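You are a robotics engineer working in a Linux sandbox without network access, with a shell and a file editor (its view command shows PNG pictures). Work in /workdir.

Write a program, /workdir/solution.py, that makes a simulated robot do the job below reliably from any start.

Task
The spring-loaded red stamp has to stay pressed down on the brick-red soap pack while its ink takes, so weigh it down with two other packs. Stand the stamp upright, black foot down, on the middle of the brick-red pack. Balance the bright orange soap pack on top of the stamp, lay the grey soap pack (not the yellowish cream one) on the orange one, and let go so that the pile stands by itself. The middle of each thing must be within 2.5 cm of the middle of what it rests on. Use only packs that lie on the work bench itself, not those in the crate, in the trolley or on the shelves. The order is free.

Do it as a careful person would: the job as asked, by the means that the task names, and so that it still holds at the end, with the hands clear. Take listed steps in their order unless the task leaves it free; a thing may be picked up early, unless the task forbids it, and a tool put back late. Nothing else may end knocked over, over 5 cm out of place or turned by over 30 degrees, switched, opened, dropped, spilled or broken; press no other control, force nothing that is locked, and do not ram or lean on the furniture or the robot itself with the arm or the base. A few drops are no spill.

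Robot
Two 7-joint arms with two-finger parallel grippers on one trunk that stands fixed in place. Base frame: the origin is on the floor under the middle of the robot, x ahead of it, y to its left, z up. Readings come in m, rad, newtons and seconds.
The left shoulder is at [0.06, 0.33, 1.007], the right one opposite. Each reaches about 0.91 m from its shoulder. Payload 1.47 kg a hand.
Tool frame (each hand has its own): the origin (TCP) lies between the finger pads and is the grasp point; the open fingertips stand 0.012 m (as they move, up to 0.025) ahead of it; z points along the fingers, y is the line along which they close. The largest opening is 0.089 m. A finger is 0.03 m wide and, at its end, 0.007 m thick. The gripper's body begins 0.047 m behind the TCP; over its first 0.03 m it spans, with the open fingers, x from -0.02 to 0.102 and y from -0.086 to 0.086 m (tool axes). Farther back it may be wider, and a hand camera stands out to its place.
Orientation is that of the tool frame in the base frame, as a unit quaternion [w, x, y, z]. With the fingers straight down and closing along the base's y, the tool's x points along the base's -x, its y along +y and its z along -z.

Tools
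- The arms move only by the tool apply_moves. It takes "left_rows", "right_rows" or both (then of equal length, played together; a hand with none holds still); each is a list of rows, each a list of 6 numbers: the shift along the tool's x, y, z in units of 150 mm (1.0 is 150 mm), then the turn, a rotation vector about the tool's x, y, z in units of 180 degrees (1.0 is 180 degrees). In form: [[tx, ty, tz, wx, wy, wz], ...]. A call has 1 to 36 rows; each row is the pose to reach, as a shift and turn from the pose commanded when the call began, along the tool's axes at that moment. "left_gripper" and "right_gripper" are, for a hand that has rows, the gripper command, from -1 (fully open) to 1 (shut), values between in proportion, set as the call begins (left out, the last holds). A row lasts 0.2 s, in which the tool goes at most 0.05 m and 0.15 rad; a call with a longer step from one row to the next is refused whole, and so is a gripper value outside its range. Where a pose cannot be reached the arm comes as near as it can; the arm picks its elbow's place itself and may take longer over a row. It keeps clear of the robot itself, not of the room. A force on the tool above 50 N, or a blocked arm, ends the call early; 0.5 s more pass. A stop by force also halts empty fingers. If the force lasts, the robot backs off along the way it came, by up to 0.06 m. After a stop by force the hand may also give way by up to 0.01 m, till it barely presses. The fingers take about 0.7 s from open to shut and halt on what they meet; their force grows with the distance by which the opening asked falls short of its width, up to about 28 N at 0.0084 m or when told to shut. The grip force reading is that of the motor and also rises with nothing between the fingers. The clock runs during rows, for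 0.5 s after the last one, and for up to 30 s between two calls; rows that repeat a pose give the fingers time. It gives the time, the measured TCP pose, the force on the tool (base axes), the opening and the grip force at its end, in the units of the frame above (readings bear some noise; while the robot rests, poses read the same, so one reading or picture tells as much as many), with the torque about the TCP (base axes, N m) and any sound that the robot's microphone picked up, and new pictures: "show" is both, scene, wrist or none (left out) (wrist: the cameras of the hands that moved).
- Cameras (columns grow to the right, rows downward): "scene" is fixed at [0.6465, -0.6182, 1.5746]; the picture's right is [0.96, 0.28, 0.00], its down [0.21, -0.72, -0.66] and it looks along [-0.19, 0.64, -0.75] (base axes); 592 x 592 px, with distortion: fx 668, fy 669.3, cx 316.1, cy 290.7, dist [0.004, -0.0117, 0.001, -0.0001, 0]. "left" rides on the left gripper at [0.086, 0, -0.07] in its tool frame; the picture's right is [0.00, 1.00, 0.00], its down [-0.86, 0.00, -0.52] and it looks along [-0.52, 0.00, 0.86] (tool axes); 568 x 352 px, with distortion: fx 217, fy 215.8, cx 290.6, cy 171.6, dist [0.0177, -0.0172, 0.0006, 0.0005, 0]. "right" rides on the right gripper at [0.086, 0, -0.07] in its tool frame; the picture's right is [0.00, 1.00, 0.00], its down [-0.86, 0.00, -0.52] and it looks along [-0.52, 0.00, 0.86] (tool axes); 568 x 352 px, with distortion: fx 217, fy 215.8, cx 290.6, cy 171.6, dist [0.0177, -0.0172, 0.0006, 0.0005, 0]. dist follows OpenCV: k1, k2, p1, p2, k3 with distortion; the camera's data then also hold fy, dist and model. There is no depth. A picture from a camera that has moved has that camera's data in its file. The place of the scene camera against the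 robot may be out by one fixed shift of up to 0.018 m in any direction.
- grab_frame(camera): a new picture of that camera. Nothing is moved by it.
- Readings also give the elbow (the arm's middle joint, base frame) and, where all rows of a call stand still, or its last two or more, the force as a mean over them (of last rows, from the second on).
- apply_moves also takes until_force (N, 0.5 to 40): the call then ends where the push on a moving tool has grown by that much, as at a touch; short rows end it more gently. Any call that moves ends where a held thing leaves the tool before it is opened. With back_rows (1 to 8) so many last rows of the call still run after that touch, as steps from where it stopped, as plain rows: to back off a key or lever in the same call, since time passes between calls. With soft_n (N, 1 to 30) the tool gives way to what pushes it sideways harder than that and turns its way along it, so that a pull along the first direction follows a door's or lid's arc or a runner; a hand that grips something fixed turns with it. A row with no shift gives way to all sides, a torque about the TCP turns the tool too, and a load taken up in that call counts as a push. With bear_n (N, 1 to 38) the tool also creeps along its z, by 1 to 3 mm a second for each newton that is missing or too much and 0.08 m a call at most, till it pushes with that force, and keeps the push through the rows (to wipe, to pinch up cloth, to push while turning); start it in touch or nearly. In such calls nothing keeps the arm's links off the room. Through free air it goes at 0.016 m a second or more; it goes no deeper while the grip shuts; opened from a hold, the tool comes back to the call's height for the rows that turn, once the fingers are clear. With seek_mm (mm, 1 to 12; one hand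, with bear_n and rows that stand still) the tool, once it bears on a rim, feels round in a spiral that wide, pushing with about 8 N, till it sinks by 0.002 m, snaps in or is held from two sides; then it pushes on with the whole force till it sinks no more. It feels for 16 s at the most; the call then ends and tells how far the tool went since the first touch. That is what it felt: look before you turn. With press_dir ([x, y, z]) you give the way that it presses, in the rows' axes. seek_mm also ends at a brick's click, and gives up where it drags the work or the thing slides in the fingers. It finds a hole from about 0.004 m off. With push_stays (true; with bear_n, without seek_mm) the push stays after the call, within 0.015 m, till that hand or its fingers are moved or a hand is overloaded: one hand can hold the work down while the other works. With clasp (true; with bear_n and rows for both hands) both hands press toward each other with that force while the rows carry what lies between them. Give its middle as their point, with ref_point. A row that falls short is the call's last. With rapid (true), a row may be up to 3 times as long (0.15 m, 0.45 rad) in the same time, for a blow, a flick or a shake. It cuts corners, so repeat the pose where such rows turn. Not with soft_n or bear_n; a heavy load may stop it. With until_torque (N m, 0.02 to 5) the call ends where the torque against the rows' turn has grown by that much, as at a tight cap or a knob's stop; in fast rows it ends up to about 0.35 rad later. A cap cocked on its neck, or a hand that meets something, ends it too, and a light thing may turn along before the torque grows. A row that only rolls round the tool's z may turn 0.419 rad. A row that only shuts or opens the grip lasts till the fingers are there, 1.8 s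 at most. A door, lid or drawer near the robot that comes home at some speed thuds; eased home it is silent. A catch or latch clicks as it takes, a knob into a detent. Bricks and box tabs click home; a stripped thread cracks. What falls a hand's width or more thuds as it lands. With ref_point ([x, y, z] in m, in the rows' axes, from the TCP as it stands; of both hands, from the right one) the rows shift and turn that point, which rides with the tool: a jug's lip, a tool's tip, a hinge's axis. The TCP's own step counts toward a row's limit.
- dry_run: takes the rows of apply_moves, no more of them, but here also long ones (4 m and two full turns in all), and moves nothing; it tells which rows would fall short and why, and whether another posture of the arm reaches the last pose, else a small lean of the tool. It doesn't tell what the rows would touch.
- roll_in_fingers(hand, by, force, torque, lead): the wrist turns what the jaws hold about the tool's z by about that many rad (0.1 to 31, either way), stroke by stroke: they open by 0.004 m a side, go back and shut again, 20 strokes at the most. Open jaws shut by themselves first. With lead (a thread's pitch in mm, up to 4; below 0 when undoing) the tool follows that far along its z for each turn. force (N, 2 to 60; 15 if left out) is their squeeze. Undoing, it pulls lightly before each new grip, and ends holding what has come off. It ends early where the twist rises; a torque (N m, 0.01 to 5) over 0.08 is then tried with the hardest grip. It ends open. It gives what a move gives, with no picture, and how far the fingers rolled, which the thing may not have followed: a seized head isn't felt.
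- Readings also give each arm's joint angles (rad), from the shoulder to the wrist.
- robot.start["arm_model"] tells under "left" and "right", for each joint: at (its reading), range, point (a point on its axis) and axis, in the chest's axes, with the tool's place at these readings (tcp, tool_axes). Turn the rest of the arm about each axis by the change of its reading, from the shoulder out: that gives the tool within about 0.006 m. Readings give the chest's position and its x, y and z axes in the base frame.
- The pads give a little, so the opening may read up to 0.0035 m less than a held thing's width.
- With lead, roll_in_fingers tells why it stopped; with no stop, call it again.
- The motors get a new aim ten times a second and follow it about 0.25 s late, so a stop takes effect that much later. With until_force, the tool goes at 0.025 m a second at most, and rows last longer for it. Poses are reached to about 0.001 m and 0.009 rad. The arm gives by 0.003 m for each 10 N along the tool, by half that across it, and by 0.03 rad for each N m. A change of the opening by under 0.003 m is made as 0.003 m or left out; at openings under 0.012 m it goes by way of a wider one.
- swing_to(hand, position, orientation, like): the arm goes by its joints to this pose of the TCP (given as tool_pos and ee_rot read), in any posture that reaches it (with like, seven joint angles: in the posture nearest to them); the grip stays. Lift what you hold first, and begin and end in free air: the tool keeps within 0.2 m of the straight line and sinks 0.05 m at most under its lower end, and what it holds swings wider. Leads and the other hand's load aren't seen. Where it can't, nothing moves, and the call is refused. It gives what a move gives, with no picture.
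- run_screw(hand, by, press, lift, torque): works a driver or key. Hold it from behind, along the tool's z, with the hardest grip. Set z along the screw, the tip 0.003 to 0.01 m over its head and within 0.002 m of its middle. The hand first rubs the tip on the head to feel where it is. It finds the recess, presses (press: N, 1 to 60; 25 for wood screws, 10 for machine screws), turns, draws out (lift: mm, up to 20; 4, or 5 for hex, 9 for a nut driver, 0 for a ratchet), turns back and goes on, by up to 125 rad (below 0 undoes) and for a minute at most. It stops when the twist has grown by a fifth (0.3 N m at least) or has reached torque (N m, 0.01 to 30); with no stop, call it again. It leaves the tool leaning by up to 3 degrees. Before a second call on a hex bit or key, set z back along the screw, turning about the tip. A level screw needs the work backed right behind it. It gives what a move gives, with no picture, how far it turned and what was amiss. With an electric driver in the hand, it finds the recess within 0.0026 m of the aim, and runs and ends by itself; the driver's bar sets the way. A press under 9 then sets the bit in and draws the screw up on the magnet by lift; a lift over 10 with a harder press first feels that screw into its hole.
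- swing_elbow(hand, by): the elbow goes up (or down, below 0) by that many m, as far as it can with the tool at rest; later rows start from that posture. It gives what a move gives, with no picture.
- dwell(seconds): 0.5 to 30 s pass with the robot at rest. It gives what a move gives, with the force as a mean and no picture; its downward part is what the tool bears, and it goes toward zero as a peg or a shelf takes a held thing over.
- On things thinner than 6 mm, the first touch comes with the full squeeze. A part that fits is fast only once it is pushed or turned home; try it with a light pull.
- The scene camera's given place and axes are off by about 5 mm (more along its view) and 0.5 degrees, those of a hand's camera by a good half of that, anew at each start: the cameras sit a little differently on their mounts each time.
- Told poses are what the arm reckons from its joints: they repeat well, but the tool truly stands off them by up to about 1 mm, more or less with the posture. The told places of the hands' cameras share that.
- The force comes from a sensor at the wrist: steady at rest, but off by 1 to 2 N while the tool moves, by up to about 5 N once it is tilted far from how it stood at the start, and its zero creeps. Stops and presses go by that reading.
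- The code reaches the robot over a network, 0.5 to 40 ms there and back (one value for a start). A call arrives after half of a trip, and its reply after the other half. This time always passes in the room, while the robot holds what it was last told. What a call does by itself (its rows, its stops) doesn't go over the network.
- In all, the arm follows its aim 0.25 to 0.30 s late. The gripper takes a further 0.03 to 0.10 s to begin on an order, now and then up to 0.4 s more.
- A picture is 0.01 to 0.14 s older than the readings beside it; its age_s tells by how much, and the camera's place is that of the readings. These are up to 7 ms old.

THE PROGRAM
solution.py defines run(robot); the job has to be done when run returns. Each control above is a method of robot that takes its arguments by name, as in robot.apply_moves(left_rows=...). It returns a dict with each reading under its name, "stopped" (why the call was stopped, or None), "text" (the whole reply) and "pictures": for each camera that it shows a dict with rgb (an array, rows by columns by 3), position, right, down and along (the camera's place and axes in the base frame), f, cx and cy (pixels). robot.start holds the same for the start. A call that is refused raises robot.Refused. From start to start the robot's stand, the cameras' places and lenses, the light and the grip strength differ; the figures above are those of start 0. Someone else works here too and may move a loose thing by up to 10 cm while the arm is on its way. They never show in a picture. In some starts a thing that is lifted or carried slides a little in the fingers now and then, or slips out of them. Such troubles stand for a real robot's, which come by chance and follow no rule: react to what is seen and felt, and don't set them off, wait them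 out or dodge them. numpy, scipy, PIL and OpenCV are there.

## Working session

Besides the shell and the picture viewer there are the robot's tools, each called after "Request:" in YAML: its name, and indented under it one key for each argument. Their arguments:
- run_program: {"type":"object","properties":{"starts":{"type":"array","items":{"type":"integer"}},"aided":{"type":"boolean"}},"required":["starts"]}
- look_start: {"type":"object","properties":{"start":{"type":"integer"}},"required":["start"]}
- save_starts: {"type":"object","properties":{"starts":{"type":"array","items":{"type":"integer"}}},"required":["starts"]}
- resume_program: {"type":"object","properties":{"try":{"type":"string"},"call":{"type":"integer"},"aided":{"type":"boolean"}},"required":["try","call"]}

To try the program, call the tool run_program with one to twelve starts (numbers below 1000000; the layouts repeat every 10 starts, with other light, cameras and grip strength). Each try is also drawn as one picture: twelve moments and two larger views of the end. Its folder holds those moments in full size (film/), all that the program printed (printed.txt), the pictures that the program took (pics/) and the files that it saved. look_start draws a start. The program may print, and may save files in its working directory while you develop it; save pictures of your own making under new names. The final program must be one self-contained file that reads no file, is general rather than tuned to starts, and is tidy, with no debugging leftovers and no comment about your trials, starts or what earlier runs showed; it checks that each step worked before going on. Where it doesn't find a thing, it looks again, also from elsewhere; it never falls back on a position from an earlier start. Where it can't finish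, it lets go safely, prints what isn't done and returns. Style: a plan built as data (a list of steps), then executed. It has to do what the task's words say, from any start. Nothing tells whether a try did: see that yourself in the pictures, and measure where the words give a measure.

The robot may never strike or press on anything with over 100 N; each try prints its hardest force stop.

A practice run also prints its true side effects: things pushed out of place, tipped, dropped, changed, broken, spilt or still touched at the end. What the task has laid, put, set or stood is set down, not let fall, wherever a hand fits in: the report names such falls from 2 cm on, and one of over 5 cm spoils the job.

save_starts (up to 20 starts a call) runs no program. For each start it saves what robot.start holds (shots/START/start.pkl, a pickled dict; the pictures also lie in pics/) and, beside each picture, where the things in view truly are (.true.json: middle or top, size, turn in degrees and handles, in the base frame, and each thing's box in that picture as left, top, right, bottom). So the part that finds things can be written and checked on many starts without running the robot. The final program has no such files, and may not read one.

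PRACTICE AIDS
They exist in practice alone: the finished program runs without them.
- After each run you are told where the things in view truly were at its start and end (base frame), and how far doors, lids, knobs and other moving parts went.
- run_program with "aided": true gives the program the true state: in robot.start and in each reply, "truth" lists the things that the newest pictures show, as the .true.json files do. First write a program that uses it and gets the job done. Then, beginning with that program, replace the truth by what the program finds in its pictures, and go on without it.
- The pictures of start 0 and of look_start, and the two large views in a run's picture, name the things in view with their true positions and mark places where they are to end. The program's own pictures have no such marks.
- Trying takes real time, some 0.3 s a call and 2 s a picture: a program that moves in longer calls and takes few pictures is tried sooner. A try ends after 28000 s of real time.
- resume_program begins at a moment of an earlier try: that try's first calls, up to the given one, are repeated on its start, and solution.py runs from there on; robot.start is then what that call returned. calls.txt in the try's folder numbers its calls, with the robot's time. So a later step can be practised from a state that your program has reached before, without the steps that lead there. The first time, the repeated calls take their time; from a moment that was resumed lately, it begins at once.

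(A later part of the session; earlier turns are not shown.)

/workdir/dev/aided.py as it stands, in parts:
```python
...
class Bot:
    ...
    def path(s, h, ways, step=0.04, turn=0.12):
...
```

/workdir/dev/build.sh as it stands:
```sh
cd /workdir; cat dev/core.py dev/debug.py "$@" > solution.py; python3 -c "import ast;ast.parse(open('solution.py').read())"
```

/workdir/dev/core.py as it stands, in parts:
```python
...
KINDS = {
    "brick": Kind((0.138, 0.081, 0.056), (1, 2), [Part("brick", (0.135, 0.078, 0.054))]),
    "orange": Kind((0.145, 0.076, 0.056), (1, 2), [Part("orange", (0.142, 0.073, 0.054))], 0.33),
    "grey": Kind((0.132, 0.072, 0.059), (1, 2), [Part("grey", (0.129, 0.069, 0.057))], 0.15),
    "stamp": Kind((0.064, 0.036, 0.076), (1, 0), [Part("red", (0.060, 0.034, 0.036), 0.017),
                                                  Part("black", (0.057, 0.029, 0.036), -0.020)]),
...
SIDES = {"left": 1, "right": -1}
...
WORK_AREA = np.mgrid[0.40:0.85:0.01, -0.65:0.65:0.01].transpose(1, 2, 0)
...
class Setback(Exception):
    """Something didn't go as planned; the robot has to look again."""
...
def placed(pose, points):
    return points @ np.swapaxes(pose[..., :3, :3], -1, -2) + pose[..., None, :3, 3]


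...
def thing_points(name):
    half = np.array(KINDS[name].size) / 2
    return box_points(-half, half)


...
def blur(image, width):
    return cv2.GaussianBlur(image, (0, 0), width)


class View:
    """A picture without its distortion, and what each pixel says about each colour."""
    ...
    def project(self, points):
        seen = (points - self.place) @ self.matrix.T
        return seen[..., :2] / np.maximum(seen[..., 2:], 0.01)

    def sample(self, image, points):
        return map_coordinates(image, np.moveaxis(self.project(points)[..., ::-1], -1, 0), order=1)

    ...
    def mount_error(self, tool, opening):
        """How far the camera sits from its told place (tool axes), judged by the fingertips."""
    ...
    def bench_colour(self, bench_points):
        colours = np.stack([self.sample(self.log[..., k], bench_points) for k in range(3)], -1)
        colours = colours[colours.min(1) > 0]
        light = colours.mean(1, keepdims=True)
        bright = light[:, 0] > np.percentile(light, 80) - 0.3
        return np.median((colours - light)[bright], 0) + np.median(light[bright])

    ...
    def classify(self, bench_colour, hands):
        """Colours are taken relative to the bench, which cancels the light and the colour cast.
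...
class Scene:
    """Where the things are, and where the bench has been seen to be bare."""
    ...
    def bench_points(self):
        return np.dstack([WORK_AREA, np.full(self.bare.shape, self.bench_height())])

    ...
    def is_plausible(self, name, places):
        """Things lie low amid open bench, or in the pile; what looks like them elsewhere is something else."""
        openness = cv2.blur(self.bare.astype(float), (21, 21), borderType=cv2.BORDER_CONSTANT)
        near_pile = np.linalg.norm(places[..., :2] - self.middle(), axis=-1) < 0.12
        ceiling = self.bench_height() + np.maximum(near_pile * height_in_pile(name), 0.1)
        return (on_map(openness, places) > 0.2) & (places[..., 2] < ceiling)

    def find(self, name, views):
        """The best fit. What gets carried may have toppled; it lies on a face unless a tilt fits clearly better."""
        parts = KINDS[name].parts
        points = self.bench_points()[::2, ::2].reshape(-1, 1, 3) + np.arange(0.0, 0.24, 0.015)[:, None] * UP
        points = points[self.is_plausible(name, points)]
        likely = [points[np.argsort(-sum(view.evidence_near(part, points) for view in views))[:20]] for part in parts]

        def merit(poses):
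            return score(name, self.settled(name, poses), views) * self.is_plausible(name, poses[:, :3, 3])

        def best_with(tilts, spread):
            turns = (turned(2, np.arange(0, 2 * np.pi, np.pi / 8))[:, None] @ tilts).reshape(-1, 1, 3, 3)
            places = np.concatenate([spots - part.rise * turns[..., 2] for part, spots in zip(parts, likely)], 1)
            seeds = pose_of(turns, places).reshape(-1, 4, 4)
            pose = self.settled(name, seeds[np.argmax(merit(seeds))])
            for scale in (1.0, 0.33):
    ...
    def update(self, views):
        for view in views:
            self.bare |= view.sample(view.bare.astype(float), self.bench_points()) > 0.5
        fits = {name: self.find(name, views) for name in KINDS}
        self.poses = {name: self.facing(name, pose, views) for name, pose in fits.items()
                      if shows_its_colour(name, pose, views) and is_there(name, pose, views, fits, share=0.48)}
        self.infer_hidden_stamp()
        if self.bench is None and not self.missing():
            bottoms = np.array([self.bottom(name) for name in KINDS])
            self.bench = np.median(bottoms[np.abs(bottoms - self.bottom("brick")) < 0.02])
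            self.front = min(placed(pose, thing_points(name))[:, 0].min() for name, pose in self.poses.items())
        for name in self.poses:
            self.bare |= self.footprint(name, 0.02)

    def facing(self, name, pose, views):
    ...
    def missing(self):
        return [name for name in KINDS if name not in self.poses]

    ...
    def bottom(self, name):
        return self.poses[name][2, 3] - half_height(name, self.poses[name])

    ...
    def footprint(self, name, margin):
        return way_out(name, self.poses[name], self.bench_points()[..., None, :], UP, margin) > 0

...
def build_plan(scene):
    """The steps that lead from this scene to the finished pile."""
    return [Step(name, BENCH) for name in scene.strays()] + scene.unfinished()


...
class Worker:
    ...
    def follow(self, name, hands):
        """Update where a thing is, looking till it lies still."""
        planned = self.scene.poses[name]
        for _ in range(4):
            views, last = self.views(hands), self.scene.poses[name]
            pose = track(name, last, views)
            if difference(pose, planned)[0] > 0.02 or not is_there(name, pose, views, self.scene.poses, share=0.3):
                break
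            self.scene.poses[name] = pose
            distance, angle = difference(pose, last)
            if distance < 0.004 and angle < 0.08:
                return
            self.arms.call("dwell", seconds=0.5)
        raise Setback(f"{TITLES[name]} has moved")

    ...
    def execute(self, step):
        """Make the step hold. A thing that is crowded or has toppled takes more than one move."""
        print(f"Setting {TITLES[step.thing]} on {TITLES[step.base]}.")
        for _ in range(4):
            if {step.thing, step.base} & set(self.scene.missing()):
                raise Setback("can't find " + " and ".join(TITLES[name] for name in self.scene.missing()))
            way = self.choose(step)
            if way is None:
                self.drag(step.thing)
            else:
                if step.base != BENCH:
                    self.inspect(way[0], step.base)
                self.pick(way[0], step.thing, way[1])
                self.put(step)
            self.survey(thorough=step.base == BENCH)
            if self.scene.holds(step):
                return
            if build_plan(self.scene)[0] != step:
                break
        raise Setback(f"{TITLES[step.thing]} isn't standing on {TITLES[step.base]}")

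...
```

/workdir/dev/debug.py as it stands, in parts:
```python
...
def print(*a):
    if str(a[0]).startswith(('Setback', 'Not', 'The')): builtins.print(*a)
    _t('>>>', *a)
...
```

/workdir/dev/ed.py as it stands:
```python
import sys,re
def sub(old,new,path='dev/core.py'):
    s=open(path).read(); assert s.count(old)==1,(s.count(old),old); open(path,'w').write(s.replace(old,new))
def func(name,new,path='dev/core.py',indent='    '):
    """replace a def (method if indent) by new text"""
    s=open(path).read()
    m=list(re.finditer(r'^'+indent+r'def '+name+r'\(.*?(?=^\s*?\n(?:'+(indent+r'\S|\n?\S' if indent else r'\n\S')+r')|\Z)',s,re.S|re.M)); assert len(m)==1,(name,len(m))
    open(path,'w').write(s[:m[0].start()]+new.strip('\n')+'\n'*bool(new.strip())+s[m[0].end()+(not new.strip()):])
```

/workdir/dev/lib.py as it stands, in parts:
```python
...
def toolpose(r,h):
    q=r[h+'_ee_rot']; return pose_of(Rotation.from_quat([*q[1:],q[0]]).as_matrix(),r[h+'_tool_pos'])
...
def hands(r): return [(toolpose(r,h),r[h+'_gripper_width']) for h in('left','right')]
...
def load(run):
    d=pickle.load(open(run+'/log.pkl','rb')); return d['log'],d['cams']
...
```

Request:
run_program:
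  starts: [22,23,24,25,26,27,28,29,30,31]
  aided: true

```text
start 22: the program ran to its end; ended at 221 s after 162 calls; force stops 0; side effects: none; picture: runs/031_start22/film.png
truly, at the start (base frame, m): self-inking stamp middle [0.55, 0.12, 0.894], turned 90.0 degrees; turmeric soap pack middle [0.57, -0.05, 0.878], turned 90.0 degrees; sticky herbal soap pack middle [0.57, -0.25, 0.878], turned 90.0 degrees; dusty rose soap pack middle [0.59, 0.25, 0.879], turned 90.0 degrees; stamp's sprung foot middle [0.55, 0.12, 0.869], slid to -0.0 (shut 0.0, open 0.012)
truly, at the end (base frame, m): self-inking stamp middle [0.57, -0.049, 0.938], turned 0.0 degrees; turmeric soap pack middle [0.57, -0.05, 0.878], turned 90.0 degrees; sticky herbal soap pack middle [0.57, -0.049, 0.998], turned 90.0 degrees; dusty rose soap pack middle [0.569, -0.048, 1.055], turned 90.0 degrees; stamp's sprung foot middle [0.57, -0.049, 0.925], slid to 0.012 (shut 0.0, open 0.012)
truly, parts that move: stamp's sprung foot slides from 0 (shut) to 12 (open) mm: -0 at the start, -0 to 12 on the way, 12 at the end
Setback: the grey pack has moved.
The pile stands.

start 23: the program ran to its end; ended at 179 s after 133 calls; force stops 0; side effects: none; picture: runs/031_start23/film.png
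truly, at the start (base frame, m): self-inking stamp middle [0.6, 0.07, 0.894], turned 90.0 degrees; turmeric soap pack middle [0.62, -0.1, 0.878], turned 90.0 degrees; sticky herbal soap pack middle [0.62, -0.3, 0.878], turned 90.0 degrees; dusty rose soap pack middle [0.64, 0.2, 0.879], turned 90.0 degrees; stamp's sprung foot middle [0.6, 0.07, 0.869], slid to -0.0 (shut 0.0, open 0.012)
truly, at the end (base frame, m): self-inking stamp middle [0.619, -0.099, 0.938], turned 0.0 degrees; turmeric soap pack middle [0.62, -0.1, 0.878], turned 90.0 degrees; sticky herbal soap pack middle [0.618, -0.098, 0.998], turned 91.0 degrees; dusty rose soap pack middle [0.618, -0.098, 1.055], turned 76.0 degrees; stamp's sprung foot middle [0.619, -0.099, 0.925], slid to 0.012 (shut 0.0, open 0.012)
truly, parts that move: stamp's sprung foot slides from 0 (shut) to 12 (open) mm: -0 at the start, -0 to 12 on the way, 12 at the end
The pile stands.

start 24: the program ran to its end; ended at 190 s after 141 calls; force stops 0; side effects: none; picture: runs/031_start24/film.png
truly, at the start (base frame, m): self-inking stamp middle [0.55, 0.17, 0.894], turned 90.0 degrees; turmeric soap pack middle [0.57, 0.0, 0.878], turned 90.0 degrees; sticky herbal soap pack middle [0.57, -0.2, 0.878], turned 90.0 degrees; dusty rose soap pack middle [0.59, 0.3, 0.879], turned 90.0 degrees; stamp's sprung foot middle [0.55, 0.17, 0.869], slid to -0.0 (shut 0.0, open 0.012)
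truly, at the end (base frame, m): self-inking stamp middle [0.571, -0.001, 0.938], turned 0.0 degrees; turmeric soap pack middle [0.57, 0.0, 0.878], turned 90.0 degrees; sticky herbal soap pack middle [0.571, -0.001, 0.998], turned 89.0 degrees; dusty rose soap pack middle [0.57, 0.0, 1.055], turned 89.0 degrees; stamp's sprung foot middle [0.571, -0.001, 0.925], slid to 0.012 (shut 0.0, open 0.012)
truly, parts that move: stamp's sprung foot slides from 0 (shut) to 12 (open) mm: -0 at the start, -0 to 12 on the way, 12 at the end
The pile stands.

start 25: the program ran to its end; ended at 188 s after 137 calls; force stops 0; side effects: none; picture: runs/031_start25/film.png
truly, at the start (base frame, m): self-inking stamp middle [0.55, 0.12, 0.894], turned 90.0 degrees; turmeric soap pack middle [0.57, -0.05, 0.878], turned 90.0 degrees; sticky herbal soap pack middle [0.57, -0.25, 0.878], turned 90.0 degrees; dusty rose soap pack middle [0.59, 0.25, 0.879], turned 90.0 degrees; stamp's sprung foot middle [0.55, 0.12, 0.869], slid to -0.0 (shut 0.0, open 0.012)
truly, at the end (base frame, m): self-inking stamp middle [0.57, -0.049, 0.938], turned 1.0 degrees; turmeric soap pack middle [0.57, -0.05, 0.878], turned 90.0 degrees; sticky herbal soap pack middle [0.569, -0.049, 0.998], turned 91.0 degrees; dusty rose soap pack middle [0.566, -0.049, 1.055], turned 91.0 degrees; stamp's sprung foot middle [0.57, -0.049, 0.925], slid to 0.012 (shut 0.0, open 0.012)
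truly, parts that move: stamp's sprung foot slides from 0 (shut) to 12 (open) mm: -0 at the start, -0 to 12 on the way, 12 at the end
The pile stands.

start 26: the program ran to its end; ended at 183 s after 135 calls; force stops 0; side effects: none; picture: runs/031_start26/film.png
truly, at the start (base frame, m): self-inking stamp middle [0.6, 0.07, 0.894], turned 90.0 degrees; turmeric soap pack middle [0.62, -0.1, 0.878], turned 90.0 degrees; sticky herbal soap pack middle [0.62, -0.3, 0.878], turned 90.0 degrees; dusty rose soap pack middle [0.64, 0.2, 0.879], turned 90.0 degrees; stamp's sprung foot middle [0.6, 0.07, 0.869], slid to -0.0 (shut 0.0, open 0.012)
truly, at the end (base frame, m): self-inking stamp middle [0.62, -0.099, 0.938], turned 0.0 degrees; turmeric soap pack middle [0.62, -0.1, 0.878], turned 90.0 degrees; sticky herbal soap pack middle [0.62, -0.1, 0.998], turned 90.0 degrees; dusty rose soap pack middle [0.617, -0.099, 1.055], turned 74.0 degrees; stamp's sprung foot middle [0.62, -0.099, 0.925], slid to 0.012 (shut 0.0, open 0.012)
truly, parts that move: stamp's sprung foot slides from 0 (shut) to 12 (open) mm: -0 at the start, -0 to 12 on the way, 12 at the end
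The pile stands.

start 27: the program ran to its end; ended at 185 s after 143 calls; force stops 0; side effects: none; picture: runs/031_start27/film.png
truly, at the start (base frame, m): self-inking stamp middle [0.55, 0.17, 0.894], turned 90.0 degrees; turmeric soap pack middle [0.57, 0.0, 0.878], turned 90.0 degrees; sticky herbal soap pack middle [0.57, -0.2, 0.878], turned 90.0 degrees; dusty rose soap pack middle [0.59, 0.3, 0.879], turned 90.0 degrees; stamp's sprung foot middle [0.55, 0.17, 0.869], slid to -0.0 (shut 0.0, open 0.012)
truly, at the end (base frame, m): self-inking stamp middle [0.57, 0.0, 0.938], turned -179.0 degrees; turmeric soap pack middle [0.57, 0.0, 0.878], turned 90.0 degrees; sticky herbal soap pack middle [0.571, 0.0, 0.998], turned 91.0 degrees; dusty rose soap pack middle [0.568, 0.001, 1.055], turned 91.0 degrees; stamp's sprung foot middle [0.57, 0.0, 0.925], slid to 0.012 (shut 0.0, open 0.012)
truly, parts that move: stamp's sprung foot slides from 0 (shut) to 12 (open) mm: -0 at the start, -0 to 12.1 on the way, 12 at the end
The pile stands.

start 28: the program ran to its end; ended at 218 s after 160 calls; force stops 0; side effects: none; picture: runs/031_start28/film.png
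truly, at the start (base frame, m): self-inking stamp middle [0.55, 0.12, 0.894], turned 90.0 degrees; turmeric soap pack middle [0.57, -0.05, 0.878], turned 90.0 degrees; sticky herbal soap pack middle [0.57, -0.25, 0.878], turned 90.0 degrees; dusty rose soap pack middle [0.59, 0.25, 0.879], turned 90.0 degrees; stamp's sprung foot middle [0.55, 0.12, 0.869], slid to -0.0 (shut 0.0, open 0.012)
truly, at the end (base frame, m): self-inking stamp middle [0.57, -0.05, 0.938], turned 0.0 degrees; turmeric soap pack middle [0.57, -0.05, 0.878], turned 90.0 degrees; sticky herbal soap pack middle [0.569, -0.05, 0.998], turned 90.0 degrees; dusty rose soap pack middle [0.568, -0.05, 1.055], turned 90.0 degrees; stamp's sprung foot middle [0.57, -0.05, 0.925], slid to 0.012 (shut 0.0, open 0.012)
truly, parts that move: stamp's sprung foot slides from 0 (shut) to 12 (open) mm: -0 at the start, -0 to 12 on the way, 12 at the end
Setback: the orange pack has moved.
The pile stands.

start 29: the program ran to its end; ended at 220 s after 163 calls; force stops 0; side effects: none; picture: runs/031_start29/film.png
truly, at the start (base frame, m): self-inking stamp middle [0.6, 0.07, 0.894], turned 90.0 degrees; turmeric soap pack middle [0.62, -0.1, 0.878], turned 90.0 degrees; sticky herbal soap pack middle [0.62, -0.3, 0.878], turned 90.0 degrees; dusty rose soap pack middle [0.64, 0.2, 0.879], turned 90.0 degrees; stamp's sprung foot middle [0.6, 0.07, 0.869], slid to -0.0 (shut 0.0, open 0.012)
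truly, at the end (base frame, m): self-inking stamp middle [0.621, -0.101, 0.938], turned 0.0 degrees; turmeric soap pack middle [0.62, -0.1, 0.878], turned 90.0 degrees; sticky herbal soap pack middle [0.621, -0.102, 0.998], turned 91.0 degrees; dusty rose soap pack middle [0.619, -0.102, 1.055], turned 75.0 degrees; stamp's sprung foot middle [0.621, -0.101, 0.925], slid to 0.012 (shut 0.0, open 0.012)
truly, parts that move: stamp's sprung foot slides from 0 (shut) to 12 (open) mm: -0 at the start, -0 to 12 on the way, 12 at the end; scan key slides from 0 (shut) to 2 (open) mm: -0 at the start, -0 to -0 on the way, -0 at the end
Setback: the orange pack has moved.
The pile stands.

start 30: the program ran to its end; ended at 184 s after 136 calls; force stops 0; side effects: none; picture: runs/031_start30/film.png
truly, at the start (base frame, m): self-inking stamp middle [0.6, 0.07, 0.894], turned 90.0 degrees; turmeric soap pack middle [0.62, -0.1, 0.878], turned 90.0 degrees; sticky herbal soap pack middle [0.62, -0.3, 0.878], turned 90.0 degrees; dusty rose soap pack middle [0.64, 0.2, 0.879], turned 90.0 degrees; stamp's sprung foot middle [0.6, 0.07, 0.869], slid to -0.0 (shut 0.0, open 0.012)
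truly, at the end (base frame, m): self-inking stamp middle [0.62, -0.099, 0.938], turned 0.0 degrees; turmeric soap pack middle [0.62, -0.1, 0.878], turned 90.0 degrees; sticky herbal soap pack middle [0.619, -0.097, 0.998], turned 90.0 degrees; dusty rose soap pack middle [0.617, -0.096, 1.055], turned 75.0 degrees; stamp's sprung foot middle [0.62, -0.099, 0.925], slid to 0.012 (shut 0.0, open 0.012)
truly, parts that move: stamp's sprung foot slides from 0 (shut) to 12 (open) mm: -0 at the start, -0 to 12 on the way, 12 at the end
The pile stands.

start 31: the program ran to its end; ended at 190 s after 143 calls; force stops 0; side effects: none; picture: runs/031_start31/film.png
truly, at the start (base frame, m): self-inking stamp middle [0.55, 0.17, 0.894], turned 90.0 degrees; turmeric soap pack middle [0.57, 0.0, 0.878], turned 90.0 degrees; sticky herbal soap pack middle [0.57, -0.2, 0.878], turned 90.0 degrees; dusty rose soap pack middle [0.59, 0.3, 0.879], turned 90.0 degrees; stamp's sprung foot middle [0.55, 0.17, 0.869], slid to -0.0 (shut 0.0, open 0.012)
truly, at the end (base frame, m): self-inking stamp middle [0.571, 0.001, 0.938], turned 1.0 degrees; turmeric soap pack middle [0.57, 0.0, 0.878], turned 90.0 degrees; sticky herbal soap pack middle [0.571, 0.002, 0.998], turned 91.0 degrees; dusty rose soap pack middle [0.569, 0.001, 1.055], turned 91.0 degrees; stamp's sprung foot middle [0.571, 0.001, 0.925], slid to 0.012 (shut 0.0, open 0.012)
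truly, parts that move: stamp's sprung foot slides from 0 (shut) to 12 (open) mm: -0 at the start, -0 to 12 on the way, 12 at the end; scan key slides from 0 (shut) to 2 (open) mm: -0 at the start, -0 to -0 on the way, -0 at the end
The pile stands.
```

Request:
save_starts:
  starts: [40,41,42,43,44,45,46,47,48,49,50,51,52,53,54,55,56,57,58,59]

```text
shots/40: start.pkl, pics/000_scene.true.json, pics/000_right.true.json, pics/000_left.true.json
shots/41: start.pkl, pics/000_scene.true.json, pics/000_right.true.json, pics/000_left.true.json
shots/42: start.pkl, pics/000_scene.true.json, pics/000_right.true.json, pics/000_left.true.json
shots/43: start.pkl, pics/000_scene.true.json, pics/000_right.true.json, pics/000_left.true.json
shots/44: start.pkl, pics/000_scene.true.json, pics/000_right.true.json, pics/000_left.true.json
shots/45: start.pkl, pics/000_scene.true.json, pics/000_right.true.json, pics/000_left.true.json
shots/46: start.pkl, pics/000_scene.true.json, pics/000_right.true.json, pics/000_left.true.json
shots/47: start.pkl, pics/000_scene.true.json, pics/000_right.true.json, pics/000_left.true.json
shots/48: start.pkl, pics/000_scene.true.json, pics/000_right.true.json, pics/000_left.true.json
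shots/49: start.pkl, pics/000_scene.true.json, pics/000_right.true.json, pics/000_left.true.json
shots/50: start.pkl, pics/000_scene.true.json, pics/000_right.true.json, pics/000_left.true.json
shots/51: start.pkl, pics/000_scene.true.json, pics/000_right.true.json, pics/000_left.true.json
shots/52: start.pkl, pics/000_scene.true.json, pics/000_right.true.json, pics/000_left.true.json
shots/53: start.pkl, pics/000_scene.true.json, pics/000_right.true.json, pics/000_left.true.json
shots/54: start.pkl, pics/000_scene.true.json, pics/000_right.true.json, pics/000_left.true.json
shots/55: start.pkl, pics/000_scene.true.json, pics/000_right.true.json, pics/000_left.true.json
shots/56: start.pkl, pics/000_scene.true.json, pics/000_right.true.json, pics/000_left.true.json
shots/57: start.pkl, pics/000_scene.true.json, pics/000_right.true.json, pics/000_left.true.json
shots/58: start.pkl, pics/000_scene.true.json, pics/000_right.true.json, pics/000_left.true.json
shots/59: start.pkl, pics/000_scene.true.json, pics/000_right.true.json, pics/000_left.true.json
```

Request:
save_starts:
  starts: [60,61,62,63,64,65,66,67,68,69,70,71,72,73,74,75,76,77,78,79]

```text
shots/60: start.pkl, pics/000_scene.true.json, pics/000_right.true.json, pics/000_left.true.json
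shots/61: start.pkl, pics/000_scene.true.json, pics/000_right.true.json, pics/000_left.true.json
shots/62: start.pkl, pics/000_scene.true.json, pics/000_right.true.json, pics/000_left.true.json
shots/63: start.pkl, pics/000_scene.true.json, pics/000_right.true.json, pics/000_left.true.json
shots/64: start.pkl, pics/000_scene.true.json, pics/000_right.true.json, pics/000_left.true.json
shots/65: start.pkl, pics/000_scene.true.json, pics/000_right.true.json, pics/000_left.true.json
shots/66: start.pkl, pics/000_scene.true.json, pics/000_right.true.json, pics/000_left.true.json
shots/67: start.pkl, pics/000_scene.true.json, pics/000_right.true.json, pics/000_left.true.json
shots/68: start.pkl, pics/000_scene.true.json, pics/000_right.true.json, pics/000_left.true.json
shots/69: start.pkl, pics/000_scene.true.json, pics/000_right.true.json, pics/000_left.true.json
shots/70: start.pkl, pics/000_scene.true.json, pics/000_right.true.json, pics/000_left.true.json
shots/71: start.pkl, pics/000_scene.true.json, pics/000_right.true.json, pics/000_left.true.json
shots/72: start.pkl, pics/000_scene.true.json, pics/000_right.true.json, pics/000_left.true.json
shots/73: start.pkl, pics/000_scene.true.json, pics/000_right.true.json, pics/000_left.true.json
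shots/74: start.pkl, pics/000_scene.true.json, pics/000_right.true.json, pics/000_left.true.json
shots/75: start.pkl, pics/000_scene.true.json, pics/000_right.true.json, pics/000_left.true.json
shots/76: start.pkl, pics/000_scene.true.json, pics/000_right.true.json, pics/000_left.true.json
shots/77: start.pkl, pics/000_scene.true.json, pics/000_right.true.json, pics/000_left.true.json
shots/78: start.pkl, pics/000_scene.true.json, pics/000_right.true.json, pics/000_left.true.json
shots/79: start.pkl, pics/000_scene.true.json, pics/000_right.true.json, pics/000_left.true.json
```

Request:
save_starts:
  starts: [80,81,82,83,84,85,86,87,88,89,90,91,92,93,94,95,96,97,98,99]

```text
shots/80: start.pkl, pics/000_scene.true.json, pics/000_right.true.json, pics/000_left.true.json
shots/81: start.pkl, pics/000_scene.true.json, pics/000_right.true.json, pics/000_left.true.json
shots/82: start.pkl, pics/000_scene.true.json, pics/000_right.true.json, pics/000_left.true.json
shots/83: start.pkl, pics/000_scene.true.json, pics/000_right.true.json, pics/000_left.true.json
shots/84: start.pkl, pics/000_scene.true.json, pics/000_right.true.json, pics/000_left.true.json
shots/85: start.pkl, pics/000_scene.true.json, pics/000_right.true.json, pics/000_left.true.json
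shots/86: start.pkl, pics/000_scene.true.json, pics/000_right.true.json, pics/000_left.true.json
shots/87: start.pkl, pics/000_scene.true.json, pics/000_right.true.json, pics/000_left.true.json
shots/88: start.pkl, pics/000_scene.true.json, pics/000_right.true.json, pics/000_left.true.json
shots/89: start.pkl, pics/000_scene.true.json, pics/000_right.true.json, pics/000_left.true.json
shots/90: start.pkl, pics/000_scene.true.json, pics/000_right.true.json, pics/000_left.true.json
shots/91: start.pkl, pics/000_scene.true.json, pics/000_right.true.json, pics/000_left.true.json
shots/92: start.pkl, pics/000_scene.true.json, pics/000_right.true.json, pics/000_left.true.json
shots/93: start.pkl, pics/000_scene.true.json, pics/000_right.true.json, pics/000_left.true.json
shots/94: start.pkl, pics/000_scene.true.json, pics/000_right.true.json, pics/000_left.true.json
shots/95: start.pkl, pics/000_scene.true.json, pics/000_right.true.json, pics/000_left.true.json
shots/96: start.pkl, pics/000_scene.true.json, pics/000_right.true.json, pics/000_left.true.json
shots/97: start.pkl, pics/000_scene.true.json, pics/000_right.true.json, pics/000_left.true.json
shots/98: start.pkl, pics/000_scene.true.json, pics/000_right.true.json, pics/000_left.true.json
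shots/99: start.pkl, pics/000_scene.true.json, pics/000_right.true.json, pics/000_left.true.json
```

```bash
cd /workdir; cat > dev/camstats.py <<'EOF'
import sys,os; sys.path.insert(0,'dev')
from lib import *
np.set_printoptions(precision=3)
rows=[]
for s in sorted(int(x) for x in os.listdir('shots')):
    d=pickle.load(open(f'shots/{s}/start.pkl','rb')); sc=Scene()
    for h in SIDES:
        v=View(d['pictures'][h]); tool=toolpose(d,h)
        pts=sc.bench_points()[(WORK_AREA[...,0]>0.52)]
        uv=v.project(pts); inside=(uv[:,0]>3)&(uv[:,0]<564)&(uv[:,1]>3)&(uv[:,1]<348)
        if inside.sum()<30: continue
        bc=v.bench_colour(pts); v.classify(bc,hands(d)); me=v.mount_error(tool,0.0888)
        log=v.log-bc; detail=blur(np.abs(blur(log.mean(2),0.7)-blur(log.mean(2),2.0)),1.0)
        dd=v.sample(detail,pts[inside]); bare=v.sample(v.bare*1.0,pts[inside]).mean()
        rgb=d['pictures'][h]['rgb'].astype(float); g=rgb.mean(2); gr=np.hypot(*np.gradient(blur(g,0.5)))
        br=blur(log[...,2]-log[...,0],1.0)
        rows.append((s,h,np.percentile(dd,25),bare,np.exp(bc.mean())-8,bc[0]-bc[1],bc[2]-bc[1],np.percentile(gr,99.7)/(np.exp(bc.mean())-8),(rgb.max(2)>=254).mean(),np.linalg.norm(me)*1000,inside.sum()))
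names='detail bare bright red blue sharp sat mount'.split()
for k,n in enumerate(names):
    o=sorted(rows,key=lambda r:r[2+k]); f=lambda r:f"{r[0]}{r[1][0]}:{r[2+k]:.4g}"
    ran=[r[2+k] for r in rows if r[0]<20]
    print(n,'| run range %.4g..%.4g'%(min(ran),max(ran)),'| low',*map(f,o[:5]),'| high',*map(f,o[-5:]))
print(len(rows))
EOF
OMP_NUM_THREADS=1 timeout 570 python3 dev/camstats.py
```

```text
detail | run range 0.001575..0.003293 | low 70l:0.00124 60l:0.001348 96l:0.001355 53l:0.001475 99l:0.001495 | high 17l:0.003269 14r:0.003293 82r:0.003317 82l:0.003395 73r:0.003578
bare | run range 0.3611..0.5589 | low 45r:0.3586 79r:0.3596 18r:0.3611 8r:0.3681 92r:0.3695 | high 76l:0.5598 60l:0.5726 70l:0.5801 96l:0.6228 49l:0.6458
bright | run range 150.8..219.4 | low 44r:142.9 92r:146 42r:149.3 14r:150.8 11l:152.7 | high 3l:207 49r:208.9 70l:211.8 75l:217.1 19l:219.4
red | run range -0.03528..0.1086 | low 71r:-0.05378 63r:-0.04864 47l:-0.04218 11l:-0.03528 52l:-0.02838 | high 14l:0.08609 61l:0.1031 5l:0.1086 62l:0.1091 46r:0.1713
blue | run range -0.07403..0.01067 | low 46r:-0.1074 61l:-0.09178 74l:-0.08394 3l:-0.07403 62l:-0.0721 | high 71r:0.0163 63r:0.01732 67l:0.02039 97l:0.02677 47l:0.02893
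sharp | run range 0.2149..0.3627 | low 15l:0.2149 60l:0.2183 70l:0.2193 45l:0.2248 80l:0.226 | high 86l:0.3672 91r:0.369 73r:0.3702 77r:0.3724 54r:0.3751
sat | run range 0..0.01335 | low 0l:0 1l:0 4l:0 4r:0 5l:0 | high 49r:0.004401 46r:0.004546 75l:0.004982 1r:0.006692 19l:0.01335
mount | run range 0.341..9.675 | low 11l:0.341 87l:0.6204 51l:1.023 60r:1.298 15l:1.308 | high 10l:8.861 12r:9.341 45l:9.502 12l:9.675 47r:10.13
160
```

```bash
cd /workdir; cat > /tmp/e.py <<'EOF'
import sys; sys.path.insert(0,'dev')
from ed import *
sub('''        points = points[self.is_plausible(name, points)]
''','''        points = points[self.is_plausible(name, points)]
        if not len(points):
            return None
''')
sub('''        fits = {name: self.find(name, views) for name in KINDS}
''','''        fits = {name: pose for name in KINDS if (pose := self.find(name, views)) is not None}
''')
sub('''        if self.bench is None and not self.missing():
            bottoms = np.array([self.bottom(name) for name in KINDS])
            self.bench = np.median(bottoms[np.abs(bottoms - self.bottom("brick")) < 0.02])
            self.front = min(placed(pose, thing_points(name))[:, 0].min() for name, pose in self.poses.items())
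        for name in self.poses:
            self.bare |= self.footprint(name, 0.02)
''','''        if self.bench is None and "brick" in self.poses:
            self.measure_bench()
        for name in self.poses:
            self.bare |= self.footprint(name, 0.02)

    def measure_bench(self):
        """The things that lie beside the brick-red pack tell the bench's height and how near it surely comes."""
        lying = [name for name in self.poses if abs(self.bottom(name) - self.bottom("brick")) < 0.02]
        if len(lying) > 1:
            self.bench = np.median([self.bottom(name) for name in lying])
            self.front = min(placed(self.poses[name], thing_points(name))[:, 0].min() for name in lying)
''')
sub('''        for _ in range(4):
            if {step.thing, step.base} & set(self.scene.missing()):
''','''        for _ in range(4):
            if build_plan(self.scene)[:1] != [step]:
                raise Setback("things are not as the plan needs them")
            if {step.thing, step.base} & set(self.scene.missing()):
''')
sub('''            if build_plan(self.scene)[0] != step:
                break
''','')
EOF
python3 /tmp/e.py; sed -n '/def execute/,/def let_go/p' dev/core.py; bash dev/build.sh
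```

```text
    def execute(self, step):
        """Make the step hold. A thing that is crowded or has toppled takes more than one move."""
        print(f"Setting {TITLES[step.thing]} on {TITLES[step.base]}.")
        for _ in range(4):
            if build_plan(self.scene)[:1] != [step]:
                raise Setback("things are not as the plan needs them")
            if {step.thing, step.base} & set(self.scene.missing()):
                raise Setback("can't find " + " and ".join(TITLES[name] for name in self.scene.missing()))
            way = self.choose(step)
            if way is None:
                self.drag(step.thing)
            else:
                if step.base != BENCH:
                    self.inspect(way[0], step.base)
                self.pick(way[0], step.thing, way[1])
                self.put(step)
            self.survey(thorough=step.base == BENCH)
            if self.scene.holds(step):
                return
        raise Setback(f"{TITLES[step.thing]} isn't standing on {TITLES[step.base]}")

    def let_go(self):
```

Request:
run_program:
  starts: [46,44,73,70,47,71,75,45,60,61]
  aided: true

```text
start 46: the program ran to its end; ended at 223 s after 165 calls; force stops 0; side effects: none; picture: runs/035_start46/film.png
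truly, at the start (base frame, m): self-inking stamp middle [0.6, 0.07, 0.894], turned 90.0 degrees; turmeric soap pack middle [0.62, -0.1, 0.878], turned 90.0 degrees; sticky herbal soap pack middle [0.62, -0.3, 0.878], turned 90.0 degrees; dusty rose soap pack middle [0.64, 0.2, 0.879], turned 90.0 degrees; stamp's sprung foot middle [0.6, 0.07, 0.869], slid to -0.0 (shut 0.0, open 0.012)
truly, at the end (base frame, m): self-inking stamp middle [0.619, -0.099, 0.938], turned 0.0 degrees; turmeric soap pack middle [0.62, -0.1, 0.878], turned 90.0 degrees; sticky herbal soap pack middle [0.619, -0.099, 0.998], turned 90.0 degrees; dusty rose soap pack middle [0.618, -0.098, 1.055], turned 76.0 degrees; stamp's sprung foot middle [0.619, -0.099, 0.925], slid to 0.012 (shut 0.0, open 0.012)
truly, parts that move: stamp's sprung foot slides from 0 (shut) to 12 (open) mm: -0 at the start, -0 to 12 on the way, 12 at the end; spray bottle trigger turns from 0 (shut) to 20 (open) degrees: -0 at the start, -0 to -0 on the way, -0 at the end
Setback: the grey pack has moved.
The pile stands.

start 44: the program ran to its end; ended at 184 s after 141 calls; force stops 0; side effects: none; picture: runs/035_start44/film.png
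truly, at the start (base frame, m): self-inking stamp middle [0.55, 0.17, 0.894], turned 90.0 degrees; turmeric soap pack middle [0.57, 0.0, 0.878], turned 90.0 degrees; sticky herbal soap pack middle [0.57, -0.2, 0.878], turned 90.0 degrees; dusty rose soap pack middle [0.59, 0.3, 0.879], turned 90.0 degrees; stamp's sprung foot middle [0.55, 0.17, 0.869], slid to -0.0 (shut 0.0, open 0.012)
truly, at the end (base frame, m): self-inking stamp middle [0.569, 0.0, 0.938], turned -179.0 degrees; turmeric soap pack middle [0.57, 0.0, 0.878], turned 90.0 degrees; sticky herbal soap pack middle [0.571, 0.001, 0.998], turned 90.0 degrees; dusty rose soap pack middle [0.57, 0.003, 1.055], turned 91.0 degrees; stamp's sprung foot middle [0.569, 0.0, 0.925], slid to 0.012 (shut 0.0, open 0.012)
truly, parts that move: stamp's sprung foot slides from 0 (shut) to 12 (open) mm: -0 at the start, -0 to 12 on the way, 12 at the end
The pile stands.

start 73: the program ran to its end; ended at 392 s after 268 calls; force stops 0; side effects: none; picture: runs/035_start73/film.png
truly, at the start (base frame, m): self-inking stamp middle [0.6, 0.07, 0.894], turned 90.0 degrees; turmeric soap pack middle [0.62, -0.1, 0.878], turned 90.0 degrees; sticky herbal soap pack middle [0.62, -0.3, 0.878], turned 90.0 degrees; dusty rose soap pack middle [0.64, 0.2, 0.879], turned 90.0 degrees; stamp's sprung foot middle [0.6, 0.07, 0.869], slid to -0.0 (shut 0.0, open 0.012)
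truly, at the end (base frame, m): self-inking stamp middle [0.621, -0.099, 0.938], turned 0.0 degrees; turmeric soap pack middle [0.62, -0.1, 0.878], turned 90.0 degrees; sticky herbal soap pack middle [0.62, -0.099, 0.998], turned 90.0 degrees; dusty rose soap pack middle [0.618, -0.099, 1.055], turned 76.0 degrees; stamp's sprung foot middle [0.621, -0.099, 0.925], slid to 0.012 (shut 0.0, open 0.012)
truly, parts that move: stamp's sprung foot slides from 0 (shut) to 12 (open) mm: -0 at the start, -0 to 12 on the way, 12 at the end
Setback: stopped in row 5 (left hand): the held thing left the tool; the commanded pose is now the measured one.
Setback: stopped in row 5 (left hand): the held thing left the tool; the commanded pose is now the measured one.
Setback: stopped in row 5 (left hand): the held thing left the tool; the commanded pose is now the measured one.
Setback: stopped in row 6 (left hand): the held thing left the tool; the commanded pose is now the measured one.
The pile stands.

start 70: the program ran to its end; ended at 177 s after 139 calls; force stops 0; side effects: none; picture: runs/035_start70/film.png
truly, at the start (base frame, m): self-inking stamp middle [0.6, 0.07, 0.894], turned 90.0 degrees; turmeric soap pack middle [0.62, -0.1, 0.878], turned 90.0 degrees; sticky herbal soap pack middle [0.62, -0.3, 0.878], turned 90.0 degrees; dusty rose soap pack middle [0.64, 0.2, 0.879], turned 90.0 degrees; stamp's sprung foot middle [0.6, 0.07, 0.869], slid to -0.0 (shut 0.0, open 0.012)
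truly, at the end (base frame, m): self-inking stamp middle [0.62, -0.1, 0.938], turned 1.0 degrees; turmeric soap pack middle [0.62, -0.1, 0.878], turned 90.0 degrees; sticky herbal soap pack middle [0.62, -0.1, 0.998], turned 91.0 degrees; dusty rose soap pack middle [0.618, -0.101, 1.055], turned 76.0 degrees; stamp's sprung foot middle [0.62, -0.1, 0.925], slid to 0.012 (shut 0.0, open 0.012)
truly, parts that move: stamp's sprung foot slides from 0 (shut) to 12 (open) mm: -0 at the start, -0 to 12 on the way, 12 at the end
The pile stands.

start 47: the program ran to its end; ended at 184 s after 138 calls; force stops 0; side effects: none; picture: runs/035_start47/film.png
truly, at the start (base frame, m): self-inking stamp middle [0.55, 0.17, 0.894], turned 90.0 degrees; turmeric soap pack middle [0.57, 0.0, 0.878], turned 90.0 degrees; sticky herbal soap pack middle [0.57, -0.2, 0.878], turned 90.0 degrees; dusty rose soap pack middle [0.59, 0.3, 0.879], turned 90.0 degrees; stamp's sprung foot middle [0.55, 0.17, 0.869], slid to -0.0 (shut 0.0, open 0.012)
truly, at the end (base frame, m): self-inking stamp middle [0.569, 0.001, 0.938], turned 1.0 degrees; turmeric soap pack middle [0.57, 0.0, 0.878], turned 90.0 degrees; sticky herbal soap pack middle [0.569, 0.001, 0.998], turned 91.0 degrees; dusty rose soap pack middle [0.567, 0.001, 1.055], turned 91.0 degrees; stamp's sprung foot middle [0.569, 0.001, 0.925], slid to 0.012 (shut 0.0, open 0.012)
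truly, parts that move: stamp's sprung foot slides from 0 (shut) to 12 (open) mm: -0 at the start, -0 to 12 on the way, 12 at the end; scan key slides from 0 (shut) to 2 (open) mm: -0 at the start, -0 to -0 on the way, -0 at the end; kitchen scale tare button slides from 0 (shut) to 2 (open) mm: -0 at the start, -0 to -0 on the way, -0 at the end
The pile stands.

start 71: the program ran to its end; ended at 181 s after 143 calls; force stops 0; side effects: none; picture: runs/035_start71/film.png
truly, at the start (base frame, m): self-inking stamp middle [0.55, 0.17, 0.894], turned 90.0 degrees; turmeric soap pack middle [0.57, 0.0, 0.878], turned 90.0 degrees; sticky herbal soap pack middle [0.57, -0.2, 0.878], turned 90.0 degrees; dusty rose soap pack middle [0.59, 0.3, 0.879], turned 90.0 degrees; stamp's sprung foot middle [0.55, 0.17, 0.869], slid to -0.0 (shut 0.0, open 0.012)
truly, at the end (base frame, m): self-inking stamp middle [0.57, 0.0, 0.938], turned -180.0 degrees; turmeric soap pack middle [0.57, 0.0, 0.878], turned 90.0 degrees; sticky herbal soap pack middle [0.57, -0.001, 0.998], turned 91.0 degrees; dusty rose soap pack middle [0.568, -0.001, 1.055], turned 91.0 degrees; stamp's sprung foot middle [0.57, 0.0, 0.925], slid to 0.012 (shut 0.0, open 0.012)
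truly, parts that move: stamp's sprung foot slides from 0 (shut) to 12 (open) mm: -0 at the start, -0 to 12 on the way, 12 at the end
The pile stands.

start 75: the program ran to its end; ended at 211 s after 156 calls; force stops 0; side effects: none; picture: runs/035_start75/film.png
truly, at the start (base frame, m): self-inking stamp middle [0.55, 0.12, 0.894], turned 90.0 degrees; turmeric soap pack middle [0.57, -0.05, 0.878], turned 90.0 degrees; sticky herbal soap pack middle [0.57, -0.25, 0.878], turned 90.0 degrees; dusty rose soap pack middle [0.59, 0.25, 0.879], turned 90.0 degrees; stamp's sprung foot middle [0.55, 0.12, 0.869], slid to -0.0 (shut 0.0, open 0.012)
truly, at the end (base frame, m): self-inking stamp middle [0.57, -0.048, 0.938], turned 0.0 degrees; turmeric soap pack middle [0.57, -0.05, 0.878], turned 90.0 degrees; sticky herbal soap pack middle [0.569, -0.048, 0.998], turned 90.0 degrees; dusty rose soap pack middle [0.568, -0.049, 1.055], turned 90.0 degrees; stamp's sprung foot middle [0.57, -0.048, 0.925], slid to 0.012 (shut 0.0, open 0.012)
truly, parts that move: stamp's sprung foot slides from 0 (shut) to 12 (open) mm: -0 at the start, -0 to 12 on the way, 12 at the end; scan key slides from 0 (shut) to 2 (open) mm: -0 at the start, -0 to -0 on the way, -0 at the end
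Setback: the orange pack has moved.
The pile stands.

start 45: the program ran to its end; ended at 265 s after 126 calls; force stops 0; side effects: stamp tipped; stamp on the floor; picture: runs/035_start45/film.png
truly, at the start (base frame, m): self-inking stamp middle [0.55, 0.12, 0.894], turned 90.0 degrees; turmeric soap pack middle [0.57, -0.05, 0.878], turned 90.0 degrees; sticky herbal soap pack middle [0.57, -0.25, 0.878], turned 90.0 degrees; dusty rose soap pack middle [0.59, 0.25, 0.879], turned 90.0 degrees; stamp's sprung foot middle [0.55, 0.12, 0.869], slid to -0.0 (shut 0.0, open 0.012)
truly, at the end (base frame, m): self-inking stamp middle [0.273, 0.275, 0.018], turned -69.0 degrees; turmeric soap pack middle [0.57, -0.05, 0.878], turned 90.0 degrees; sticky herbal soap pack middle [0.57, -0.25, 0.878], turned 90.0 degrees; dusty rose soap pack middle [0.59, 0.25, 0.879], turned 90.0 degrees
truly, parts that move: stamp's sprung foot slides from 0 (shut) to 12 (open) mm: -0 at the start, -0 to -0 on the way, -0 at the end; scan key slides from 0 (shut) to 2 (open) mm: -0 at the start, -0 to -0 on the way, -0 at the end
Setback: stopped in row 10 (right hand): the held thing left the tool; the commanded pose is now the measured one.
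Setback: stopped in row 22 (left hand): the held thing left the tool; the commanded pose is now the measured one.
Setback: can't find the stamp.
Setback: can't find the stamp.
Not done: the stamp is not on the brick-red pack.
Not done: the orange pack is not on the stamp.
Not done: the grey pack is not on the orange pack.

start 60: the program ran to its end; ended at 342 s after 242 calls; force stops 0; side effects: none; picture: runs/035_start60/film.png
truly, at the start (base frame, m): self-inking stamp middle [0.6, 0.07, 0.894], turned 90.0 degrees; turmeric soap pack middle [0.62, -0.1, 0.878], turned 90.0 degrees; sticky herbal soap pack middle [0.62, -0.3, 0.878], turned 90.0 degrees; dusty rose soap pack middle [0.64, 0.2, 0.879], turned 90.0 degrees; stamp's sprung foot middle [0.6, 0.07, 0.869], slid to -0.0 (shut 0.0, open 0.012)
truly, at the end (base frame, m): self-inking stamp middle [0.62, -0.1, 0.938], turned 1.0 degrees; turmeric soap pack middle [0.62, -0.1, 0.878], turned 90.0 degrees; sticky herbal soap pack middle [0.62, -0.1, 0.998], turned 91.0 degrees; dusty rose soap pack middle [0.621, -0.101, 1.055], turned 91.0 degrees; stamp's sprung foot middle [0.62, -0.1, 0.925], slid to 0.012 (shut 0.0, open 0.012)
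truly, parts that move: stamp's sprung foot slides from 0 (shut) to 12 (open) mm: -0 at the start, -0 to 12 on the way, 12 at the end; scan key slides from 0 (shut) to 2 (open) mm: -0 at the start, -0 to -0 on the way, -0 at the end
Setback: stopped in row 6 (right hand): the held thing left the tool; the commanded pose is now the measured one.
Setback: stopped in row 5 (left hand): the held thing left the tool; the commanded pose is now the measured one.
Setback: stopped in row 7 (left hand): the held thing left the tool; the commanded pose is now the measured one.
The pile stands.

start 61: the program ran to its end; ended at 184 s after 143 calls; force stops 0; side effects: none; picture: runs/035_start61/film.png
truly, at the start (base frame, m): self-inking stamp middle [0.55, 0.17, 0.894], turned 90.0 degrees; turmeric soap pack middle [0.57, 0.0, 0.878], turned 90.0 degrees; sticky herbal soap pack middle [0.57, -0.2, 0.878], turned 90.0 degrees; dusty rose soap pack middle [0.59, 0.3, 0.879], turned 90.0 degrees; stamp's sprung foot middle [0.55, 0.17, 0.869], slid to -0.0 (shut 0.0, open 0.012)
truly, at the end (base frame, m): self-inking stamp middle [0.57, 0.0, 0.938], turned 0.0 degrees; turmeric soap pack middle [0.57, 0.0, 0.878], turned 90.0 degrees; sticky herbal soap pack middle [0.57, 0.001, 0.998], turned 90.0 degrees; dusty rose soap pack middle [0.568, 0.002, 1.055], turned 91.0 degrees; stamp's sprung foot middle [0.57, 0.0, 0.925], slid to 0.012 (shut 0.0, open 0.012)
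truly, parts that move: stamp's sprung foot slides from 0 (shut) to 12 (open) mm: -0 at the start, -0 to 12 on the way, 12 at the end
The pile stands.
```

```bash
cd /workdir; awk '{n=substr($1,2)+0; if(n<=75)print}' runs/035_start45/trace.txt | sed -E 's/ +/ /g; s/array//g' | cut -c1-260
```

```text
[6 13s] survey 2 2.2s bench 0.8496367182562736 brick d[ 3. 0.8 -0.8] yaw 1 tilt 0/0 | orange d[ 2. 0. -2.1] yaw 1 tilt 0/0 | grey d[4. 1.3 0.5] yaw -2 tilt 0/0 | stamp d[-0.5 1.2 2.1] yaw 2 tilt 0/0 strays []
[6 13s] >>> Setting the stamp on the brick-red pack.
[8 18s] choose 0.1s Step(thing='stamp', base='brick') ('right', ([91.9, -0. , 20.6]), ([37. , 57. , 16.2]))
[10 21s] follow inspect brick d[ 0.9 -0.2 -0.8] yaw -0 tilt 0/0
[12 23s] follow pick/inspect stamp d[ 0.5 -0.4 2.1] yaw -0 tilt 0/0
[17 30s] follow pick stamp d[-0.2 2.7 2.1] yaw -0 tilt 0/0
[22 37s] load pick 0.2s slide [-4.1 -0. 2.3] -0 stamp d[ 0.4 0.2 -1.5] yaw 0 tilt 0/0 w 0.036
[26 42s] load put 0.6s slide [-5.8 0. 15.4] 15 stamp d[-0. 1.5 0.8] yaw 0 tilt 15/17 w 0.036
[28 46s] stopped put/travel stopped in row 10 (right hand): the held thing left the tool; the commanded pose is now the measured one
[28 46s] >>> Setback: stopped in row 10 (right hand): the held thing left the tool; the commanded pose is now the measured one.
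[29 48s] TRUE stamp [0.629, 0.162, 0.884] -> [0.624, 0.154, 0.882] -123.0 180
[35 57s] survey 2 2.3s bench 0.8496367182562736 brick d[ 2.8 0.5 -0.4] yaw -0 tilt 0/0 | orange d[ 2.2 0.7 -0.4] yaw 1 tilt 0/0 | grey d[1.7 2.7 0.1] yaw -7 tilt 0/0 | stamp d[ 0.4 0.7 -0.4] yaw -2 tilt 180/180 strays ['stamp']
[41 71s] survey 4 3.2s bench 0.8496367182562736 brick d[ 1.9 0.5 -0.4] yaw -0 tilt 0/0 | orange d[ 0.3 0.6 -0.4] yaw 0 tilt 0/0 | grey d[2.8 1.2 0.1] yaw -0 tilt 0/0 | stamp d[ 1.6 2.2 -0.4] yaw -0 tilt 180/180 strays ['stamp']
[41 71s] >>> Setting the stamp on the bench.
[43 77s] choose 0.3s Step(thing='stamp', base='bench') ('left', ([56.6, 0. , 68.8]), ([32. , 52. , 16.2]))
[45 79s] follow pick/inspect stamp d[ 1.2 1.6 -0.4] yaw 1 tilt 180/180
[50 86s] follow pick stamp d[ 1. 3.9 -0.4] yaw -1 tilt 180/180
[55 93s] load pick 0.2s slide [-1.8 -0. 1.3] -0 stamp d[ 2.3 3.6 -2.2] yaw -1 tilt 180/180 w 0.036
[59 98s] load put 0.3s slide [-1.7 -0. 2.3] 3 stamp d[ 3.2 5.2 -2.5] yaw -1 tilt 177/180 w 0.036
[61 104s] stopped put/travel stopped in row 22 (left hand): the held thing left the tool; the commanded pose is now the measured one
[61 104s] >>> Setback: stopped in row 22 (left hand): the held thing left the tool; the commanded pose is now the measured one.
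[62 106s] TRUE stamp [0.444, 0.394, 0.887] -> [0.273, 0.275, 0.018] -69.0 90
[68 116s] survey 2 2.2s bench 0.8496367182562736 brick d[ 3. 0.4 -0.4] yaw 0 tilt 0/0 | orange d[ 1.6 0. -0.4] yaw 0 tilt 0/0 | grey d[2.4 1.5 0.1] yaw -2 tilt 0/0 MISSING ['stamp'] strays []
[74 130s] survey 4 5.0s bench 0.8496367182562736 brick d[ 1.1 0.4 -0.4] yaw 0 tilt 0/0 | orange d[ 0. 0.6 -0.4] yaw 0 tilt 0/0 | grey d[3.5 1.5 0.6] yaw 1 tilt 1/0 MISSING ['stamp'] strays []
```

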